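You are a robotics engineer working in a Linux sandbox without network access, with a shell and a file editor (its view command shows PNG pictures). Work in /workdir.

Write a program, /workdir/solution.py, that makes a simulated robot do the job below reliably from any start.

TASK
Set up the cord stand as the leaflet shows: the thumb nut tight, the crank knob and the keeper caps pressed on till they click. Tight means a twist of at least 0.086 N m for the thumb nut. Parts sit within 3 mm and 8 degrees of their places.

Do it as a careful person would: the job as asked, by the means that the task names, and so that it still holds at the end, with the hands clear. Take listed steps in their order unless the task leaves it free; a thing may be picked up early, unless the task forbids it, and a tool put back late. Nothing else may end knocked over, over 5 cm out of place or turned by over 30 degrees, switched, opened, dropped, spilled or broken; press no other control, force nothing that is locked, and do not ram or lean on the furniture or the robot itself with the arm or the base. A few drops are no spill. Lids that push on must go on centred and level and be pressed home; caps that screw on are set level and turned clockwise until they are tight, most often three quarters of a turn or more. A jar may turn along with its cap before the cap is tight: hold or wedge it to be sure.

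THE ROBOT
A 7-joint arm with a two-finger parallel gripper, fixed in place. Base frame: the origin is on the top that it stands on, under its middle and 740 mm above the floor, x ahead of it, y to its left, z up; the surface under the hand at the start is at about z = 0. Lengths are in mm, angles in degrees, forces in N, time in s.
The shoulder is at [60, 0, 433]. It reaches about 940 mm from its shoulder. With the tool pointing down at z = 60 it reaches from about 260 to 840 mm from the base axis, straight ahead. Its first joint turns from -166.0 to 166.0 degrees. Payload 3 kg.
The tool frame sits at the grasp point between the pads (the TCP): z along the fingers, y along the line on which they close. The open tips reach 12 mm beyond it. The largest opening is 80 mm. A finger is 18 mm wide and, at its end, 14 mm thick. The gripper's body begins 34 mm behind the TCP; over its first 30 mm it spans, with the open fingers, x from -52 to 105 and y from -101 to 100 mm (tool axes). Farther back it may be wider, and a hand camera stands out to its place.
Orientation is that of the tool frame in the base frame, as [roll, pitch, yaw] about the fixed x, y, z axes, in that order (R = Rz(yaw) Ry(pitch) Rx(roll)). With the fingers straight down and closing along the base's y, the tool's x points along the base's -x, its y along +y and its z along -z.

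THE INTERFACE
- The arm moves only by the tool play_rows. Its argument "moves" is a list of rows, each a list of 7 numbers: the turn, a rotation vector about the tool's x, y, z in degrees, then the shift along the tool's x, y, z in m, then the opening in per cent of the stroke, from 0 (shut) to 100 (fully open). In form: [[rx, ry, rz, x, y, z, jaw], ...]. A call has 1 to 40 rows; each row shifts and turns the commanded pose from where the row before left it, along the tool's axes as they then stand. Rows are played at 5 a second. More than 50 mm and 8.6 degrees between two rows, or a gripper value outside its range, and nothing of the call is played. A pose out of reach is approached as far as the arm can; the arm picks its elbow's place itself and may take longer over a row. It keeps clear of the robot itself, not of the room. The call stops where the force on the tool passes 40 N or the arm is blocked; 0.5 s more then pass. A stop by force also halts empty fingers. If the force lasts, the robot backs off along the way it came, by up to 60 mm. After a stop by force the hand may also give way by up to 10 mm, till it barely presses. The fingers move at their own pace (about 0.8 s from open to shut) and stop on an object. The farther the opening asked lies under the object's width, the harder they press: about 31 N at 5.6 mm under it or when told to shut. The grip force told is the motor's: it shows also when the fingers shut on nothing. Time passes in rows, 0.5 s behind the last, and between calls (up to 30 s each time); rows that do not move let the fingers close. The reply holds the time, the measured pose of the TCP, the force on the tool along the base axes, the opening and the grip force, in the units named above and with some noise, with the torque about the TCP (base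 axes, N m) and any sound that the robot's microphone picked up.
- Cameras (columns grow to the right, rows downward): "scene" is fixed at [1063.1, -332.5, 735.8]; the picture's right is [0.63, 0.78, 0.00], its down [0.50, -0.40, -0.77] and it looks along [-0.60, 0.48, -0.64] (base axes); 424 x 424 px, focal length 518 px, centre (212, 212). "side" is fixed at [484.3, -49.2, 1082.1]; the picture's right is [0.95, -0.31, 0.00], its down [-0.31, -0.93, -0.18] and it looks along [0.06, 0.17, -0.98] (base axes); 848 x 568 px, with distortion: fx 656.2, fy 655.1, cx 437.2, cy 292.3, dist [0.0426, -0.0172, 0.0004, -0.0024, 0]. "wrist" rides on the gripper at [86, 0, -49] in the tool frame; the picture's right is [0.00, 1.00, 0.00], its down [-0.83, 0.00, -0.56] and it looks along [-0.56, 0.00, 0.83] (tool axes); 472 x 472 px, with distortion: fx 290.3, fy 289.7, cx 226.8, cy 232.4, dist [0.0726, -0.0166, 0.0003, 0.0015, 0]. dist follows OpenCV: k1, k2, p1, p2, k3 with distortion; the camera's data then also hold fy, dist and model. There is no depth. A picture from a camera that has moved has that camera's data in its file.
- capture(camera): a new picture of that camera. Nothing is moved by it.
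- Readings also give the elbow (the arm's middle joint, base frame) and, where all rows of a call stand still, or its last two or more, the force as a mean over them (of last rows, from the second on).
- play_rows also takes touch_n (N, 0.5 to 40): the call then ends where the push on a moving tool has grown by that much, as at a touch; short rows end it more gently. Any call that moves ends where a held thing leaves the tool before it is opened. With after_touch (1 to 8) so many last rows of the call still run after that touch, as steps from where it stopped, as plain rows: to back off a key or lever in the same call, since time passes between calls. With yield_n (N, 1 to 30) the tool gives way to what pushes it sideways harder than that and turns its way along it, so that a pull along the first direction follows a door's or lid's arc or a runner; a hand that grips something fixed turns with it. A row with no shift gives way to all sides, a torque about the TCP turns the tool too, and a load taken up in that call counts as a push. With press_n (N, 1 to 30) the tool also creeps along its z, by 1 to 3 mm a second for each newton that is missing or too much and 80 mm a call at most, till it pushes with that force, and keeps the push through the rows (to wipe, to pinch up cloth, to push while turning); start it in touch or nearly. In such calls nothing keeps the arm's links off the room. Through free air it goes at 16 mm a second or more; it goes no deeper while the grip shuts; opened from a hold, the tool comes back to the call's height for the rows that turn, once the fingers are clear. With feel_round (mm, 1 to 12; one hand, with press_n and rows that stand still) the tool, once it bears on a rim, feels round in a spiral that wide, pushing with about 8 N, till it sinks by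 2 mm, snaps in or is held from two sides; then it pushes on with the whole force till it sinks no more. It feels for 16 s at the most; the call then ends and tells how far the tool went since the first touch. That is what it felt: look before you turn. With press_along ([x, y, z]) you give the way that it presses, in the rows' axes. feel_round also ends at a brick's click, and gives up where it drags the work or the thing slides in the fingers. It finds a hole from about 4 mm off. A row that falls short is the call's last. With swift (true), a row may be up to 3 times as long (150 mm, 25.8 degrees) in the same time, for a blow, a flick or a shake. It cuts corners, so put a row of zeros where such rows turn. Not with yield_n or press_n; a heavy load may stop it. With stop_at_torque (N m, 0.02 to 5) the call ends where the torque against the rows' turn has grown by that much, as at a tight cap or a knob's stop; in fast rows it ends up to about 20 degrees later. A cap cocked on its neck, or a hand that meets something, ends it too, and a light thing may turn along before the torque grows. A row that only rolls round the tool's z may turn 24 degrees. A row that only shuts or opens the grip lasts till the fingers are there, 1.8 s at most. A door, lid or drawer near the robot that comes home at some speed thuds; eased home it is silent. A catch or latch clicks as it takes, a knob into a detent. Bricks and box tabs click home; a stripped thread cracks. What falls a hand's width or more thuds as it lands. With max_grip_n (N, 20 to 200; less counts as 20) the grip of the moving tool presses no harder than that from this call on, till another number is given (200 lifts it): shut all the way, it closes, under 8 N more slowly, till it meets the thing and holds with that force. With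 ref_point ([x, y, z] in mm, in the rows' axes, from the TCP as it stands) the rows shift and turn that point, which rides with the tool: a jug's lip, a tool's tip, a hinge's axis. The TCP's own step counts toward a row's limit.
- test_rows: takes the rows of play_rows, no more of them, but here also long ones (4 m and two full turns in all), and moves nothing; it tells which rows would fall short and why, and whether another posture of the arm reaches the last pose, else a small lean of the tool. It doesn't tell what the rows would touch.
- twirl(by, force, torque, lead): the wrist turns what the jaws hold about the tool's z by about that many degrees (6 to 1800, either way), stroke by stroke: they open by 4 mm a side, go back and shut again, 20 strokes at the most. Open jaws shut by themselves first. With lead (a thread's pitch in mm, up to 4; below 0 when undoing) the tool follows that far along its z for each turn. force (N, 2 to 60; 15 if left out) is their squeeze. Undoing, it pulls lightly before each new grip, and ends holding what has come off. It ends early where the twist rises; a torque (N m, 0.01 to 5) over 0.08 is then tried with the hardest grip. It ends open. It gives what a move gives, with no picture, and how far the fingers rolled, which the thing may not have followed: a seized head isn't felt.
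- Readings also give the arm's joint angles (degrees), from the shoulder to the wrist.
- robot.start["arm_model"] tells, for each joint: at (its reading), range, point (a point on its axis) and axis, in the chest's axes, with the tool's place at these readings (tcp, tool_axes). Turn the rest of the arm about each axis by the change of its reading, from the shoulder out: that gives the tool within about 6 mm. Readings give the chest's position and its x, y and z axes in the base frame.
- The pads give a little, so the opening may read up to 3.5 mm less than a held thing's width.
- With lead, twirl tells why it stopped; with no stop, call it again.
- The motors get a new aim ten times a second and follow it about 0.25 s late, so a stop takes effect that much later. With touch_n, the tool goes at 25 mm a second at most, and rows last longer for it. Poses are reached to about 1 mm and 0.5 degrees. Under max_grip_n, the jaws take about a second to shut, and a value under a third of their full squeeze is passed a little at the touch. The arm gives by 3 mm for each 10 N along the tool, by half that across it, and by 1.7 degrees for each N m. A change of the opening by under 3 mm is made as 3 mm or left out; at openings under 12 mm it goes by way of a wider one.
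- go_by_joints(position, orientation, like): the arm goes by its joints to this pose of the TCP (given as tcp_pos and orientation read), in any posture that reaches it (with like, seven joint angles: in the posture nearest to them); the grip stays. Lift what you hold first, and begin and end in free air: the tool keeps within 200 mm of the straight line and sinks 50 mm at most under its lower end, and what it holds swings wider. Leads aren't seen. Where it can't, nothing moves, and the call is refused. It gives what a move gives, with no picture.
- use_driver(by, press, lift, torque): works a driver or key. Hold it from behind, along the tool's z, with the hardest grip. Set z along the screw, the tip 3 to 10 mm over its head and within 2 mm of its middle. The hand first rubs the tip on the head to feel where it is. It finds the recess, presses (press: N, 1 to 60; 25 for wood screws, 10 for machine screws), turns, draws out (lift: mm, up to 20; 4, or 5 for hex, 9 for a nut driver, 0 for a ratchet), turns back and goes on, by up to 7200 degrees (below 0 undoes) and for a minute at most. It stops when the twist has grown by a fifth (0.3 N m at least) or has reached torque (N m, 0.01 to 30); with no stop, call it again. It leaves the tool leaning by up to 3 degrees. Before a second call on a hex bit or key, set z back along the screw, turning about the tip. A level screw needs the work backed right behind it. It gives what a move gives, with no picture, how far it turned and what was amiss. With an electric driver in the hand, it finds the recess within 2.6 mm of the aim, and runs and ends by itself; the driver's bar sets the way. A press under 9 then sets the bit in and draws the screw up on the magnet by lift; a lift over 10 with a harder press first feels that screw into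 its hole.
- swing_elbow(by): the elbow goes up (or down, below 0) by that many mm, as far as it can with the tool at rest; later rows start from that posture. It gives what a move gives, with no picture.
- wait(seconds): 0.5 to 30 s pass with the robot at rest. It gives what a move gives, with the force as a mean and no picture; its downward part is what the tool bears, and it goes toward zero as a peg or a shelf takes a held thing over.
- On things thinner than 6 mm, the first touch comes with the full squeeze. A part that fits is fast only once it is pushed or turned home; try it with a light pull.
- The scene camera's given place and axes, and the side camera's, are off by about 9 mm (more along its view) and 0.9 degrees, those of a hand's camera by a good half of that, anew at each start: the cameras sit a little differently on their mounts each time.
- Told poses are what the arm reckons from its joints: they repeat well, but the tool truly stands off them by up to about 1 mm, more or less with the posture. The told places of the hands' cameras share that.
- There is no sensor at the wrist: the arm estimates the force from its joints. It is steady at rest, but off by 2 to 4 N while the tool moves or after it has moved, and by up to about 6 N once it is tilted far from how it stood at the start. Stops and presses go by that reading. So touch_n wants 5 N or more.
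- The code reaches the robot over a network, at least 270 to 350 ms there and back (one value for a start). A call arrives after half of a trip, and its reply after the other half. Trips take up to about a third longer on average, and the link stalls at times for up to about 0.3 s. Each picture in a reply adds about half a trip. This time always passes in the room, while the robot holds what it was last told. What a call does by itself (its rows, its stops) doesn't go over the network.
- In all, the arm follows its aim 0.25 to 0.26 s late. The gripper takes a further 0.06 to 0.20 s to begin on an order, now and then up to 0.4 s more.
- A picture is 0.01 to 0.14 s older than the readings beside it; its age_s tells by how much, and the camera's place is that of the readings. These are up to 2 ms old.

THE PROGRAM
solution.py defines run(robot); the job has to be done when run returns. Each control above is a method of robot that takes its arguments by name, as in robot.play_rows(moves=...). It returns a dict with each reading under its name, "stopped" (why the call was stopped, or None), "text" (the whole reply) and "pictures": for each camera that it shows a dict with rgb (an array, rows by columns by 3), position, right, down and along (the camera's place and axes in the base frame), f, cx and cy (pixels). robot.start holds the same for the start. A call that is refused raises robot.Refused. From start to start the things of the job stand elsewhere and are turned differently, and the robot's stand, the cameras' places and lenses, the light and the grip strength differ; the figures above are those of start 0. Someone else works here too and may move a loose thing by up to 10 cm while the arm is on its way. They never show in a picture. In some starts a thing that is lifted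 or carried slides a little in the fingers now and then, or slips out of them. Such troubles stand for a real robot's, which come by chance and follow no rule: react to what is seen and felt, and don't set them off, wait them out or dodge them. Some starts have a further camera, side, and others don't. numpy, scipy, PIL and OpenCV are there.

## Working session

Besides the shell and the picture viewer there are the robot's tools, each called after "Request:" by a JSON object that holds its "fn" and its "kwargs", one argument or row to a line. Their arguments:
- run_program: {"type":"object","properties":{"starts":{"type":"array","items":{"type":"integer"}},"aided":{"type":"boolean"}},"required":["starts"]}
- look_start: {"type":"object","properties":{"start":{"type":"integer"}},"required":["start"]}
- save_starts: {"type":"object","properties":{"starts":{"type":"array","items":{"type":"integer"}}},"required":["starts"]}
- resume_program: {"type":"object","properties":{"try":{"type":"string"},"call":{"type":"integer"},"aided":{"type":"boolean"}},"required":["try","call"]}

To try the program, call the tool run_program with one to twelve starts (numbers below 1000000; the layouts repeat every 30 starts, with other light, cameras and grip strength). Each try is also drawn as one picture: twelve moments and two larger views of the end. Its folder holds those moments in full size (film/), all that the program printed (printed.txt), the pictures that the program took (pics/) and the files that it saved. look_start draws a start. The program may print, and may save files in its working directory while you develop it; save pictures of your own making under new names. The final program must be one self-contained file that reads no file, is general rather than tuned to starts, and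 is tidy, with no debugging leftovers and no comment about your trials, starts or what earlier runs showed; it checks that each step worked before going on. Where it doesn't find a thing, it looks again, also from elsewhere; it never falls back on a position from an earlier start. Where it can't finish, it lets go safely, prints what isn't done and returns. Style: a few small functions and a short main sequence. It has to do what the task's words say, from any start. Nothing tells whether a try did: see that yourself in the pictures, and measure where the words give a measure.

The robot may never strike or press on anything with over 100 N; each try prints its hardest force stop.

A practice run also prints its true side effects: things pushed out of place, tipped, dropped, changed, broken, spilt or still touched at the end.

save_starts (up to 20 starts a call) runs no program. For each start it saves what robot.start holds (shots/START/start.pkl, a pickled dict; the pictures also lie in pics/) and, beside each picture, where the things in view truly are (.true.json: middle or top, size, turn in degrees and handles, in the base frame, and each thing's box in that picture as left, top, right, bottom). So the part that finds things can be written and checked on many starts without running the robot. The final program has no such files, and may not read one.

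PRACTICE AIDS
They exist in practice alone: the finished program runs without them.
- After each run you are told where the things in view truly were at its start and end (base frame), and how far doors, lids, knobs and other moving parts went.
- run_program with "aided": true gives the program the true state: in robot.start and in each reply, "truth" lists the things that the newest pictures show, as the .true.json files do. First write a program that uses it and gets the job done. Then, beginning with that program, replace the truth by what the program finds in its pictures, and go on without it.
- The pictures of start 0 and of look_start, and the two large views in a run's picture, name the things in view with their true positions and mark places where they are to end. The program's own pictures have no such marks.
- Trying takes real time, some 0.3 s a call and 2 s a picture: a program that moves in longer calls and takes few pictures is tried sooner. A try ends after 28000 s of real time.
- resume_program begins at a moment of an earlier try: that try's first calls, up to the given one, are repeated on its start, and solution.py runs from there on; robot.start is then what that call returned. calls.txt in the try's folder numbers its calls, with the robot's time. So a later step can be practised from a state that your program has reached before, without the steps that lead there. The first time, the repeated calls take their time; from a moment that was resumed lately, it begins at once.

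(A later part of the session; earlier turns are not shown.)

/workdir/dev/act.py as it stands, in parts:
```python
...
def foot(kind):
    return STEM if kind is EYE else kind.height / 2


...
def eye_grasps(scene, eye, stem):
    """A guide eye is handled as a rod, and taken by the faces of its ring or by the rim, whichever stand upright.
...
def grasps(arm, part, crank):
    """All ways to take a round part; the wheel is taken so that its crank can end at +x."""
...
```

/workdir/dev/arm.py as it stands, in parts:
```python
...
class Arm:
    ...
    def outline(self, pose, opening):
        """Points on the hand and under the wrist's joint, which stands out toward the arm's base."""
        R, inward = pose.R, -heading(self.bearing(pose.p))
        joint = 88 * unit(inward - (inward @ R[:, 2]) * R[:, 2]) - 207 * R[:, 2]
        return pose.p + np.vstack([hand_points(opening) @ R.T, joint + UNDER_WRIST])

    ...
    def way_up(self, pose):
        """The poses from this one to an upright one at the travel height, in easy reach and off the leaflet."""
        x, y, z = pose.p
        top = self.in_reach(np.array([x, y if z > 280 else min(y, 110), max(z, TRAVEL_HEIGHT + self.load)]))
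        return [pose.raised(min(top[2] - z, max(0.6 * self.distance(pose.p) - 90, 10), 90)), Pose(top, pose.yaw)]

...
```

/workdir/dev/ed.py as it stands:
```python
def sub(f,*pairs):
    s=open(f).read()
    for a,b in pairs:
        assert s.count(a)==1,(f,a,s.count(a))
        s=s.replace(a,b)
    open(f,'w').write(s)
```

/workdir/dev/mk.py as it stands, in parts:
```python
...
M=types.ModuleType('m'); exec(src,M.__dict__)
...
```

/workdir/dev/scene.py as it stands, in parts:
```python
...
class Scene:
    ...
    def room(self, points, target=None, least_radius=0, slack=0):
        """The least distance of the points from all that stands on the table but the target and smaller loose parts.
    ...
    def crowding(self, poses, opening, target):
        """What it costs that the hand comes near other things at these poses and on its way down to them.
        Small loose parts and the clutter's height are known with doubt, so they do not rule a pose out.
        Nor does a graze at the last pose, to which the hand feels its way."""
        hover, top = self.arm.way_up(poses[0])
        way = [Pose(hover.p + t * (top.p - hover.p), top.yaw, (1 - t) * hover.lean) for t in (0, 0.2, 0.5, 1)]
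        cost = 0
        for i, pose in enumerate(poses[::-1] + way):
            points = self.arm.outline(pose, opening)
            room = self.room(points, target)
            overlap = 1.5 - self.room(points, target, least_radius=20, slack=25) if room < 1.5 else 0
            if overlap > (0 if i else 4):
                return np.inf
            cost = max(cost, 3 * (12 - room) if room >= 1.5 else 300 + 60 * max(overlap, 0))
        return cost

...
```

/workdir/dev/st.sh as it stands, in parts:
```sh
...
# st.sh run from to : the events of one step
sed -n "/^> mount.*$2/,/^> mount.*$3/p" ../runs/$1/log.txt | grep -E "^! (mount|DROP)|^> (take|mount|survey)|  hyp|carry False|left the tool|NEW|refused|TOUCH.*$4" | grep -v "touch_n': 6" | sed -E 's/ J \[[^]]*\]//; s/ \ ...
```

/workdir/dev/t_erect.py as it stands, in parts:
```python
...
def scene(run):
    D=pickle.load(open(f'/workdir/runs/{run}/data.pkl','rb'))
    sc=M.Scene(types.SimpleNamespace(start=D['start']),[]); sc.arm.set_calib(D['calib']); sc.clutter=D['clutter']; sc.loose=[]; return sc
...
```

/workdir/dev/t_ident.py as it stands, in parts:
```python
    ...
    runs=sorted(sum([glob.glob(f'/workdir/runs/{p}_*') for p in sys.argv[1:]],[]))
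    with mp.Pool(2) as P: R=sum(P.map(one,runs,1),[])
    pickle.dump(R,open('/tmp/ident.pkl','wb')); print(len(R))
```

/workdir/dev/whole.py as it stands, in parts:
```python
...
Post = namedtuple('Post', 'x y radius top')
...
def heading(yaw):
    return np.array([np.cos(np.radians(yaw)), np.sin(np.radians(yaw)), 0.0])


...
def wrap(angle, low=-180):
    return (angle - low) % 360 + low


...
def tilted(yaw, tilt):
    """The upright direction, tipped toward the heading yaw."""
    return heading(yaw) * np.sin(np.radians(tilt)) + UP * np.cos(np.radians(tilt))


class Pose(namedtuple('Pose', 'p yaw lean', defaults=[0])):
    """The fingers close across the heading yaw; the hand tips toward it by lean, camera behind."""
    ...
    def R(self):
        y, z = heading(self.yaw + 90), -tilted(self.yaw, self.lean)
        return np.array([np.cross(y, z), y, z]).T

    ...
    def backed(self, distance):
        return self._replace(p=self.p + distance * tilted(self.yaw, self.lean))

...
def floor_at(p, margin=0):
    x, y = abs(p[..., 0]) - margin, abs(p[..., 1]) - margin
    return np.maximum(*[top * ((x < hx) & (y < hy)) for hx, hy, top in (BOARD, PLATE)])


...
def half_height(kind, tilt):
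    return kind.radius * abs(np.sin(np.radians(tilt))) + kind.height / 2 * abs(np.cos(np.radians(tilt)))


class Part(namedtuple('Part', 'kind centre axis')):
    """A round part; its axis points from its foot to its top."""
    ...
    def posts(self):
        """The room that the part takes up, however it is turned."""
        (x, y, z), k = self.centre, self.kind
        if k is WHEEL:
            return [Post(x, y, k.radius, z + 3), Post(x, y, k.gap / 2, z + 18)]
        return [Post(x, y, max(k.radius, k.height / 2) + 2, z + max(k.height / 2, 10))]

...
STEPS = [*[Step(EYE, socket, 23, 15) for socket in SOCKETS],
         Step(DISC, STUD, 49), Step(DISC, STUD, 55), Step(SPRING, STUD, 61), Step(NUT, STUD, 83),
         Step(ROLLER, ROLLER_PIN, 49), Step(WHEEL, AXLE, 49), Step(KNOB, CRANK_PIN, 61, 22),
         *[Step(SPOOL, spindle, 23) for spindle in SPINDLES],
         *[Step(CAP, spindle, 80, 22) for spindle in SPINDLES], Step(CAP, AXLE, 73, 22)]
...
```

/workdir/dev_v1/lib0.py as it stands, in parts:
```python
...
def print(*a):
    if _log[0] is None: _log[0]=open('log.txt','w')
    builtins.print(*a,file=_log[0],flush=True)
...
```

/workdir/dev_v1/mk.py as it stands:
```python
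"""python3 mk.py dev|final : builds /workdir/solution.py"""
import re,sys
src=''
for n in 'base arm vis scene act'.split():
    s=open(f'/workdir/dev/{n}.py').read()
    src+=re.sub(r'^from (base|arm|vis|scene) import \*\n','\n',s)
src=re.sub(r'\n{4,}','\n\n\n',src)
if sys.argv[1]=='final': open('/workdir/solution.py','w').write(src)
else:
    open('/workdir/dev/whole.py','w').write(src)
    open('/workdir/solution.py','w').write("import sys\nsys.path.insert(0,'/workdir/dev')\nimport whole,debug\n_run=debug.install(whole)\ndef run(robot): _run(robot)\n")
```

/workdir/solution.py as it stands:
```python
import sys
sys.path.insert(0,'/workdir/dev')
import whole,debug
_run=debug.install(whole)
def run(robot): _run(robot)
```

View /tmp/r279.png

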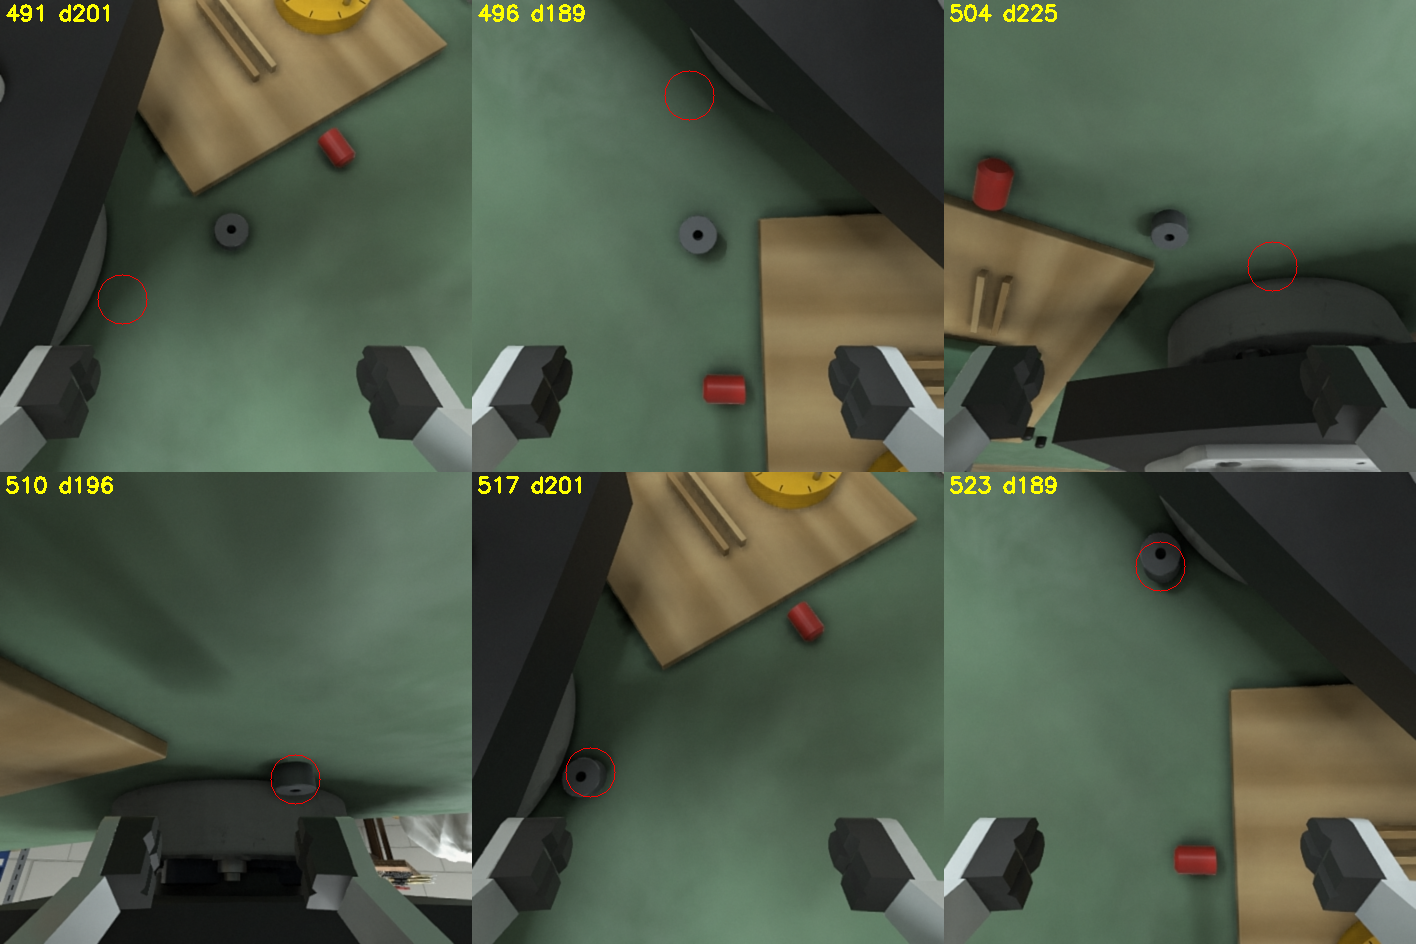

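```bash
cd /workdir/dev; grep -E "^! (DROP|take)|^> (take|survey)|  hyp|  stem|nogo|refused|passed its limit|TOUCH" ../runs/069_start282/log.txt | sed -E 's/ J \[[^]]*\]//; s/ +/ /g; s/ \| c[^@]*@/ @/' | cut -c1-170 | head -60
```

```text
> survey [call 25]
 hyp c-5.9 m8.0 t90 @[-260.3 -14.5 47.2] t90 az86 truth d=[ -0.1 -1.3 -14.2] tilt 0 yaw 90
 stem [-0.0, -0.0, -1.0] az-180 truth d=[ -0.1 -1.3 -14. ] tilt 0 yaw 90
> take G(c0 P([-260.3 -14.5 53. ] y176 l0) w8/26 lay0 h44 True) d735 rel10 [call 106]
 hyp c-5.9 m7.6 t90 @[-190.1 -14.6 47.3] t90 az91 truth d=[ -0.3 -0.5 -14.3] tilt 0 yaw 90
 stem [-0.0, -0.0, -1.0] az-180 truth d=[ -0.3 -0.5 -14. ] tilt 0 yaw 90
> take G(c0 P([-190.1 -14.6 53. ] y-179 l0) w8/26 lay0 h44 True) d667 rel17 [call 149]
! DROP guide eye P([-40. -29.9 92.2] y-90 l0) row 14/16
 hyp c-5.3 m8.5 t0 @[-19. -13.2 26. ] t0 az0 truth d=[-13.7 5.7 1. ] tilt 90 yaw -14
 stem [-0.9, 0.44, 0.0] az154 truth d=[-13.7 5.7 0. ] tilt 90 yaw -14
> take G(c241 P([-17.2 -14.1 37.2] y-176 l-5) w18/36 lay-5 h19 False) d502 rel25 [call 184]
 #186 play_rows 6 {'touch_n': 12} t=284 [517.3, 204.4, 60.0] F [1.5, 0.3, 0.3] gap 36.0 0.0 ['stopped in row 6: TOUCH']
! take TROUBLE the fingers did not get down to the part
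 hyp c-5.0 m10.7 t0 @[-18.9 -13.3 26. ] t0 az0 truth d=[-13.7 5.8 1. ] tilt 90 yaw -29
 stem [-0.9, 0.44, 0.0] az154 truth d=[-13.7 5.8 0. ] tilt 90 yaw -29
> take G(c198 P([-39.7 -0.4 37.9] y124 l10) w8/29 lay10 h15 False) d528 rel-35 [call 208]
! take TROUBLE the fingers did not get down to the part
 hyp c-1.7 m11.1 t0 @[-19. -13.5 26. ] t0 az0 truth d=[-13.7 6. 1. ] tilt 90 yaw -29
 stem [-0.9, 0.44, 0.0] az154 truth d=[-13.7 6. 0. ] tilt 90 yaw -29
> take G(c198 P([-45. -3.6 37.9] y-56 l-10) w8/29 lay-10 h15 False) d532 rel145 [call 232]
 #234 play_rows 6 {'touch_n': 12} t=370 [549.1, 217.4, 55.9] F [0.9, -0.6, 0.7] gap 29.0 0.1 ['stopped in row 6: TOUCH']
! take TROUBLE the fingers did not get down to the part
 hyp c3.4 m20.9 t90 @[ 231.9 -173.7 12.3] t90 az39 truth d=[-264.6 166.2 14.7] tilt 90 yaw -29
 hyp c4.2 m21.8 t90 @[ 227.9 -173.7 21. ] t90 az43 truth d=[-260.6 166.2 6. ] tilt 90 yaw -29
 travel refused P([ 218.7 -165.1 143. ] y78 l10) d235 rel-95
 hyp c-2.8 m12.0 t90 @[ 233.2 -173.8 9.1] t90 az41 truth d=[-265.9 166.3 17.9] tilt 90 yaw -29
 stem [0.64, -0.76, -0.14] az-50 truth d=[-265.9 166.3 18. ] tilt 90 yaw -29
> take G(c49 P([ 229.4 -169.2 16.5] y130 l40) w8/26 lay-40 h45 False) d224 rel-44 [call 288]
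! take TROUBLE the part is no longer there
 travel refused P([ 224.3 -189.2 119. ] y-120 l20) d228 rel61
 hyp c6.2 m26.4 t0 @[ 237.3 -168.3 1.4] t0 az0 truth d=[-270. 160.8 25.6] tilt 90 yaw -29
> survey [call 308]
 hyp 
 hyp c-4.8 m10.9 t0 @[-18.7 -13.9 25.4] t0 az0 truth d=[-14. 6.4 1.6] tilt 90 yaw -29
 stem [-0.9, 0.44, 0.0] az154 truth d=[-14. 6.4 0. ] tilt 90 yaw -29
> take G(c219 P([-44.6 -4. 39.4] y-56 l30) w8/20 lay30 h16 False) d532 rel145 [call 406]
 #408 play_rows 7 {'touch_n': 12} t=664 [533.2, 220.4, 60.6] F [-1.5, 0.4, 1.3] gap 19.7 0.1 ['stopped in row 7: TOUCH']
! take TROUBLE the fingers did not get down to the part
 hyp 
 hyp c5.0 m22.0 t90 @[ 235.5 -166.8 11.5] t90 az41 truth d=[-268.2 159.3 15.5] tilt 90 yaw -29
> survey [call 440]
 travel refused P([ 222.8 -154.2 143. ] y75 l10) d233 rel-95
 hyp c-0.3 m14.5 t90 @[ 236.4 -177. 9.2] t90 az46 truth d=[-269.1 169.5 17.8] tilt 90 yaw -29
 stem [-0.86, 0.5, -0.14] az150 truth d=[-269.1 169.5 18. ] tilt 90 yaw -29
> take G(c121 P([ 230.6 -173.7 15.9] y-30 l-20) w8/26 lay-12 h17 False) d222 rel155 [call 523]
 #531 play_rows 14 {'touch_n': 10} t=874 [310.5, 303.5, 17.3] F [-0.1, 0.0, 2.2] gap 14.9 37.7 ['stopped in row 14: TOUCH']
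 hyp c4.8 m20.2 t90 @[ 63.1 -235.8 7.9] t90 az35 truth d=[-95.8 228.3 19.1] tilt 90 yaw -29
 hyp 
 hyp c2.9 m18.3 t90 @[ 62.1 -235.1 8.6] t90 az19 truth d=[-94.8 227.6 18.4] tilt 90 yaw -29
> survey [call 579]
 hyp c-7.0 m6.8 t0 @[-19. -13.3 26. ] t0 az0 truth d=[-13.7 5.8 1. ] tilt 90 yaw -29
 stem [-0.9, 0.44, 0.0] az154 truth d=[-13.7 5.8 0. ] tilt 90 yaw -29
> take G(c301 P([-17.2 -14.1 37.2] y-176 l-5) w18/36 lay-5 h19 False) d502 rel25 [call 661]
 #663 play_rows 6 {'touch_n': 12} t=1070 [516.8, 203.9, 60.0] F [0.1, 1.0, -0.3] gap 35.8 0.1 ['stops so far: 1, the hardest at 40 N', 'stopped in row 6: the force on the
! take TROUBLE the fingers did not get down to the part
 hyp c2.3 m20.6 t90 @[ 65.2 -243.1 8.4] t90 az113 truth d=[-97.9 235.6 18.6] tilt 90 yaw -29
 hyp c-6.0 m9.0 t0 @[-18.8 -13.4 26.1] t0 az0 truth d=[-13.9 5.9 0.9] tilt 90 yaw -29
 stem [-0.9, 0.44, 0.0] az154 truth d=[-13.9 5.9 0. ] tilt 90 yaw -29
> take G(c258 P([-39.5 -0.5 37.9] y124 l10) w8/29 lay10 h15 False) d528 rel-35 [call 700]
 #702 play_rows 6 {'touch_n': 12} t=1142 [548.3, 211.4, 56.1] F [0.6, -0.1, 1.8] gap 29.3 0.0 ['stops so far: 1, the hardest at 40 N', 'stopped in row 6: TOUCH']
```

```bash
cd /workdir/dev; sed -n '/^> mount.*measuring wheel/,$p' ../runs/069_start275/log.txt | grep -E "^! (DROP|take)|^> (take|survey)|  hyp|nogo|refused|passed its limit|TOUCH|NEW" | sed -E 's/ J \[[^]]*\]//; s/ +/ /g' | cut -c1-200 | head -24
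```

```text
 hyp c-11.9 m8.9 t0 | c95.2 m28.5 t90 | c102.9 m30.3 t90 measuring wheel@[223.2 78.9 14.9] t0 az0 truth d=[0.1 0.2 6.1] tilt 0 yaw 131
> take G(c0 P([223.2 78.9 34.5] y-49 l0) w24/42 lay0 h26 True) d398 rel197 [call 541]
! DROP measuring wheel P([ 80.1 20.2 144.2] y-180 l0) row 20/23
 NEW wheel [148.3 72.2 21. ] 171 [call 560]
 hyp 
 hyp c-8.5 m9.1 t9 | c63.2 m29.8 t90 | c65.5 m30.8 t90 measuring wheel@[148.8 72.1 26.4] t9 az7 truth d=[-0.5 0.1 -5.4] tilt 171 yaw -90
> take G(c31 P([151.8 72.5 45.7] y-173 l0) w24/42 lay9 h26 False) d427 rel64 [call 590]
! take TROUBLE the fingers did not find the part
 hyp c-8.6 m8.6 t9 | c65.8 m29.5 t90 | c67.7 m31.0 t90 measuring wheel@[148.7 72. 26.3] t9 az9 truth d=[-0.5 0.2 -5.3] tilt 171 yaw -90
> take G(c33 P([151.8 72.5 40.5] y-171 l-20) w24/42 lay-11 h26 False) d427 rel66 [call 617]
 #620 play_rows 11 {'touch_n': 12} t=1237 [291.8, -357.3, 45.9] F [-2.1, 1.3, -0.1] gap 42.0 0.5 ['stopped in row 11: TOUCH']
! take TROUBLE the fingers did not get down to the part
 hyp c-9.1 m7.8 t9 | c61.9 m27.6 t90 | c63.4 m28.8 t90 measuring wheel@[148.8 71.9 26.4] t9 az5 truth d=[-0.5 0.3 -5.4] tilt 171 yaw -90
> take G(c35 P([151.7 72.2 45.7] y-175 l20) w24/42 lay29 h26 False) d427 rel62 [call 642]
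! take TROUBLE the fingers did not find the part
> survey [call 648]
 NEW wheel [147.3 84.2 21. ] 171 [call 655]
 hyp c-8.9 m9.7 t9 | c71.0 m28.5 t90 | c71.5 m28.6 t90 measuring wheel@[147.8 83.7 26.4] t9 az8 truth d=[-0.5 0.5 -5.4] tilt 171 yaw -93
> take G(c39 P([150.7 84.1 45.7] y-172 l40) w24/42 lay49 h26 False) d437 rel65 [call 731]
! take TROUBLE the fingers did not find the part
> survey [call 737]
 hyp c-8.9 m7.9 t8 | c69.4 m30.9 t90 | c75.6 m30.9 t90 measuring wheel@[147.1 84.9 26.3] t8 az34 truth d=[-0.8 0.4 -5.3] tilt 172 yaw -94
> take G(c36 P([149.5 86.5 45.6] y34 l35) w24/42 lay27 h26 False) d440 rel-89 [call 818]
! take TROUBLE the fingers did not find the part
```

```bash
cd /workdir/dev; cp scene.py bak/scene_069.py; python3 - <<'E'
from ed import sub
sub('scene.py',("""        Nor does a graze at the last pose, to which the hand feels its way.\"\"\"""","""        Nor does a graze of the fingers at the last pose, to which the hand feels its way.\"\"\""""),
("""        cost = 0
        for i, pose in enumerate(poses[::-1] + way):
            points = self.arm.outline(pose, opening)
            room""","""        cost, last = 0, self.arm.outline(poses[-1], opening)
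        body = last[last[:, 2] > poses[-1].p[2] + 30]
        for i, points in enumerate([last, body, *(self.arm.outline(pose, opening) for pose in poses[:1] + way)]):
            room"""))
E
python3 mk.py dev; cat > t_tight.py <<'E'
from t_erect import *
import sys,time
sc=scene('069_start282')
sc.posts.append(M.Post(-40,30,9,70))
def best(eye,stem,n=4):
    G=M.eye_grasps(sc,eye,stem); R=[]
    for g in G:
        cr=sc.crowding([g.pose.backed(45),g.pose],g.opening,eye)
        if cr<np.inf: R.append((g.cost+cr,g.cost,cr,g.pose.lean,M.wrap(g.pose.yaw),g.opening,*g.pose.p))
    return len(G),len(R),np.array(sorted(R)[:n]).round().tolist()
t=time.time()
print(best(M.Part(M.EYE,np.array([-19,-13.3,27]),M.UP),M.heading(154)),time.time()-t)
E
timeout 300 python3 t_tight.py
```

```text
undefined: set() lines 1356 longest 126
eye [(0, 0, 0, 44, 8), (51, 50, -40, 40, 18), (44, 50, -32, 45, 8)]
(1460, 0, []) 2.9531166553497314
```

```bash
cd /workdir/dev; cat > t_tight2.py <<'E'
from t_erect import *
import sys,time,collections,multiprocessing as mp
sc=scene('069_start282'); base=list(sc.posts)
def mounted(n):
    out=[]
    for s in M.STEPS[:n]:
        k=s.kind; c=s.seat+M.foot(k)-6*(k is M.NUT); out.append(M.Post(s.post.x,s.post.y,k.radius,c+M.half_height(k,90*(k is M.EYE))))
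    return out
def classify(g,part):
    last=sc.arm.outline(g.pose,g.opening); body=last[last[:,2]>g.pose.p[2]+30]
    ov=1.5-sc.room(last,part)
    if ov>4: return None
    hover,top=sc.arm.way_up(g.pose.backed(45))
    for p in [g.pose.backed(45)]+[M.Pose(hover.p+t*(top.p-hover.p),top.yaw,(1-t)*hover.lean) for t in (0,.2,.5,1)]:
        if sc.room(sc.arm.outline(p,g.opening),part)<1.5: return None
    return g.cost+(0 if ov<0 else 300+60*ov), 'clear' if ov<0 else 'body' if sc.room(body,part)<1.5 else 'finger'
def one(a):
    n,seed=a; rng=np.random.default_rng(seed); k=M.STEPS[n].kind; sc.posts=base+mounted(n); post=M.STEPS[n].post
    while True:
        xy=np.array(post[:2])+rng.normal(size=2)*40; az=rng.uniform(0,360)
        if k is M.EYE: part=M.Part(k,np.r_[xy,M.floor_at(xy)+4],M.UP); pts=np.array([part.centre+t*M.heading(az) for t in (0,15,25,38)]); r=[9,4,4,4]
        else:
            t=rng.choice([0,90,180]) if k not in(M.DISC,M.ROLLER) else 0
            part=M.Part(k,np.r_[xy,M.floor_at(xy)+M.half_height(k,t)],M.tilted(az,t)); pts=part.centre[None]; r=[k.radius]
        low=[p for p in sc.posts if p in base or p.radius>20 and p.top>70]
        if np.ptp(M.floor_at(pts))==0 and all(np.hypot(*(q[:2]-p[:2]))>p.radius*(0.8 if p.radius==14 else 1)+rr for p in low for q,rr in zip(pts,r)): break
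    G=M.eye_grasps(sc,part,M.heading(az)) if k is M.EYE else list(M.grasps(sc.arm,part,0))
    R=sorted(c for g in G for c in [classify(g,part)] if c)
    kinds={c[1] for c in R}
    return n,('none' if not R else R[0][1]+('+alt' if R[0][1]=='body' and 'finger' in kinds else ''))
if __name__=='__main__':
    with mp.Pool(6) as p: R=p.map(one,[(n,s) for n in (0,1,2,4,5,6,8,11,13) for s in range(30)])
    for n in sorted({r[0] for r in R}): print(n,M.STEPS[n].kind.name,dict(collections.Counter(r[1] for r in R if r[0]==n)))
E
nproc; OMP_NUM_THREADS=1 timeout 550 python3 t_tight2.py
```

```text
2
```

```bash
cd /workdir/dev; pkill -f t_tight2; python3 - <<'E'
s=open('t_tight2.py').read()
s=s.replace("""    R=sorted(c for g in G for c in [classify(g,part)] if c)
""","""    R=[]
    for g in sorted(G,key=lambda g:g.cost):
        c=classify(g,part)
        if c: R.append(c)
        if c and c[1]=='clear': break
    R.sort()
""").replace("mp.Pool(6)","mp.Pool(2)").replace("    while True:\n","    for _ in range(3000):\n")
s=s.replace("    kinds={c[1] for c in R}\n","    kinds={c[1] for c in R}\n    print(n,seed,R[:1],kinds,xy.round(),file=open('/tmp/tight.txt','a'))\n")
open('t_tight2.py','w').write(s)
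E
rm -f /tmp/tight.txt; OMP_NUM_THREADS=1 timeout 400 python3 t_tight2.py; wc -l /tmp/tight.txt
```

```text
0 guide eye {'clear': 28, 'body+alt': 1, 'none': 1}
1 guide eye {'clear': 23, 'finger': 1, 'none': 2, 'body+alt': 4}
2 tension disc {'clear': 24, 'body': 1, 'none': 2, 'body+alt': 3}
4 spring {'clear': 25, 'body': 2, 'body+alt': 2, 'finger': 1}
5 thumb nut {'body+alt': 4, 'clear': 25, 'none': 1}
6 pinch roller {'clear': 28, 'body+alt': 2}
8 crank knob {'none': 9, 'clear': 18, 'finger': 1, 'body+alt': 2}
11 keeper cap {'finger': 3, 'clear': 24, 'body': 1, 'none': 2}
13 keeper cap {'none': 12, 'clear': 12, 'body': 2, 'body+alt': 2, 'finger': 2}
270 /tmp/tight.txt
```

```bash
grep -E "\[\] set\(\)|\{'body'\}" /tmp/tight.txt | sed -E 's/np.float64//g' | awk '{print $1, $(NF-3), $(NF-2), $(NF-1), $NF}' | sort -n | tr '\n' ';' | cut -c1-2000
```

```text
0 [] set() [-117. -91.];1 [] set() [-138. 42.];1 [] set() [-72. -83.];2 'body')] {'body'} [-24. -7.];2 set() [ -75. -121.];2 set() [ 75. -123.];4 'body')] {'body'} [-22. 25.];4 'body')] {'body'} [-24. -7.];5 [] set() [-24. -7.];8 [] set() [108. 32.];8 [] set() [111. 11.];8 [] set() [113. 15.];8 [] set() [42. 20.];8 [] set() [60. 25.];8 [] set() [64. -9.];8 [] set() [84. 45.];8 [] set() [93. 60.];8 set() [ 51. -17.];11 'body')] {'body'} [-116. -2.];11 [] set() [-54. 52.];11 [] set() [-70. -1.];13 'body')] {'body'} [32. 25.];13 [] set() [102. 29.];13 [] set() [48. 30.];13 [] set() [54. 13.];13 [] set() [56. 45.];13 [] set() [59. 34.];13 [] set() [65. 60.];13 [] set() [78. 43.];13 [] set() [81. 57.];13 [] set() [88. -1.];13 [] set() [94. 53.];13 set() [ 23. -17.];13 set() [ 62. -20.];13 {'body'} [ 48. -33.];
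```

```bash
cd /workdir/dev; cat t_feas.py | head -60; cat t_ng2.py | head -30
```

```text
import pickle,types,sys,numpy as np,cv2
from multiprocessing import Pool
from act import *
D=pickle.load(open('/workdir/runs/024_start10/data.pkl','rb'))
def scene(n):
    sc=Scene(types.SimpleNamespace(start=pickle.load(open('/workdir/shots/10/start.pkl','rb')))); sc.arm.set_calib(D['calib']); sc.loose=[]
    c=cv2.imread('/workdir/runs/024_start10/clutter.png',0)[::-1].astype(float); sc.clutter=np.where(c>0,c,-99.)
    for s in STEPS[:n]:
        p=s.post or Post(108,20,2.5,73); z=s.seat+foot(s.kind)-6*(s.kind is NUT)
        sc.posts.append(Post(p.x,p.y,s.kind.radius,z+(9 if s.kind is EYE else s.kind.height/2)))
    return sc
def job(a):
    n,lying,y=a; sc=scene(n); k=STEPS[n].kind; rng=np.random.default_rng(y+100); out=''
    for x in range(-156,157,12):
        az=rng.uniform(0,360); z=floor_at(np.array([x,y,0]))
        if k is EYE: part=Part(k,np.array([x,y,z+4.]),UP)
        else: part=Part(k,np.array([x,y,z+half_height(k,90*lying)]),tilted(az,90*lying))
        if np.ptp(floor_at(circle(np.array([x,y,0]),UP,k.radius*.8,8)))>0 and z<21: out+=' '; continue
        if sc.room(np.array([[x,y,z+1.]]))<min(k.radius,k.height/2 if lying else 99): out+=' '; continue
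        ways=sorted(eye_grasps(part,heading(az)) if k is EYE else grasps(sc.arm,part,0),key=lambda g:g.cost); seen=set(); ok=False
        for g in ways:
            key=(g.opening,round(g.pose.yaw),g.pose.lean,*np.round(g.pose.p))
            if key in seen: continue
            seen.add(key)
            if g.opening<g.width+10 and sc.room((g.pose.p+hand_points(g.opening)@g.pose.R.T)[::4],part)>1.5 and sc.crowding([g.pose.backed(45),g.pose],g.opening,part)<np.inf and sc.arm.strain(g.pose)<np.inf: ok=True; break
        out+='.' if ok else '#'
    return out
MARGIN=9
if __name__=='__main__':
    cases=[(0,1),(2,0),(4,1),(5,0),(8,1),(9,0),(11,0),(13,1)]
    ys=list(range(84,-85,-14))
    with Pool() as P: R=[P.map(job,[(n,l,y) for y in ys]) for n,l in cases]
    for grp in (range(4),range(4,8)):
        print(' | '.join(f'{STEPS[cases[i][0]].kind.name} {cases[i]} {"".join(R[i]).count("#")}'.ljust(27) for i in grp))
        if len(sys.argv)<2:
            for j in range(len(ys)): print(' | '.join(R[i][j] for i in grp))
from t_why import *
for run in sys.argv[1:]:
    sc,p,W=nogo(run); sc.loose=[]
    res=[]
    P=np.array([q for q in sc.posts if np.hypot(q.x-p.centre[0],q.y-p.centre[1])>p.kind.gap/2+5])
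    for g in W:
        pts=sc.arm.outline(g.pose,g.opening); x,y,z=pts[pts[:,2]<125].T[:,:,None]
        gaps=np.maximum(np.hypot(x-P[:,0],y-P[:,1])-P[:,2],z-P[:,3])
        i,j=np.unravel_index(gaps.argmin(),gaps.shape)
        res.append((round(gaps.min(),1),round(wrap(g.pose.yaw)),g.pose.lean,g.opening,g.pose.p[2].round(),P[j].tolist(),((pts[pts[:,2]<125][i]-g.pose.p)@g.pose.R).round().tolist(),round(sc.crowding([g.pose.backed(45),g.pose],g.opening,p),0) if gaps.min()>1.5 else ''))
    res.sort(key=lambda r:-r[0]); seen=set()
    for r in res:
        if r[1:3] not in seen and len(seen)<8: seen.add(r[1:3]); print(r)
```

```bash
cd /workdir/dev; echo '{}' > inject.json; python3 mk.py dev; ls ../runs | grep -oE "start[0-9]+" | sort -u | sed 's/start//' | sort -n | tr '\n' ' '
```

```text
undefined: set() lines 1356 longest 126
eye [(0, 0, 0, 44, 8), (51, 50, -40, 40, 18), (44, 50, -32, 45, 8)]
0 1 2 3 4 5 7 9 10 11 12 13 14 17 18 19 20 21 23 24 25 26 27 28 29 30 31 32 33 34 35 36 38 39 43 45 46 48 52 53 55 61 62 63 66 67 68 69 70 71 73 75 76 79 82 92 97 100 101 102 105 107 112 120 121 122 123 124 125 126 127 128 129 130 131 132 133 134 135 136 137 138 139 140 141 142 143 144 145 146 147 148 149 151 154 157 160 161 162 165 166 167 172 177 201 202 207 210 211 217 222 223 226 227 232 234 237 239 240 241 242 243 244 245 246 247 248 249 250 251 252 253 254 255 256 257 258 259 260 261 262 263 264 265 266 267 268 269 270 271 272 273 274 275 276 277 278 279 280 281 282 296 305 306 316 327 334 
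```

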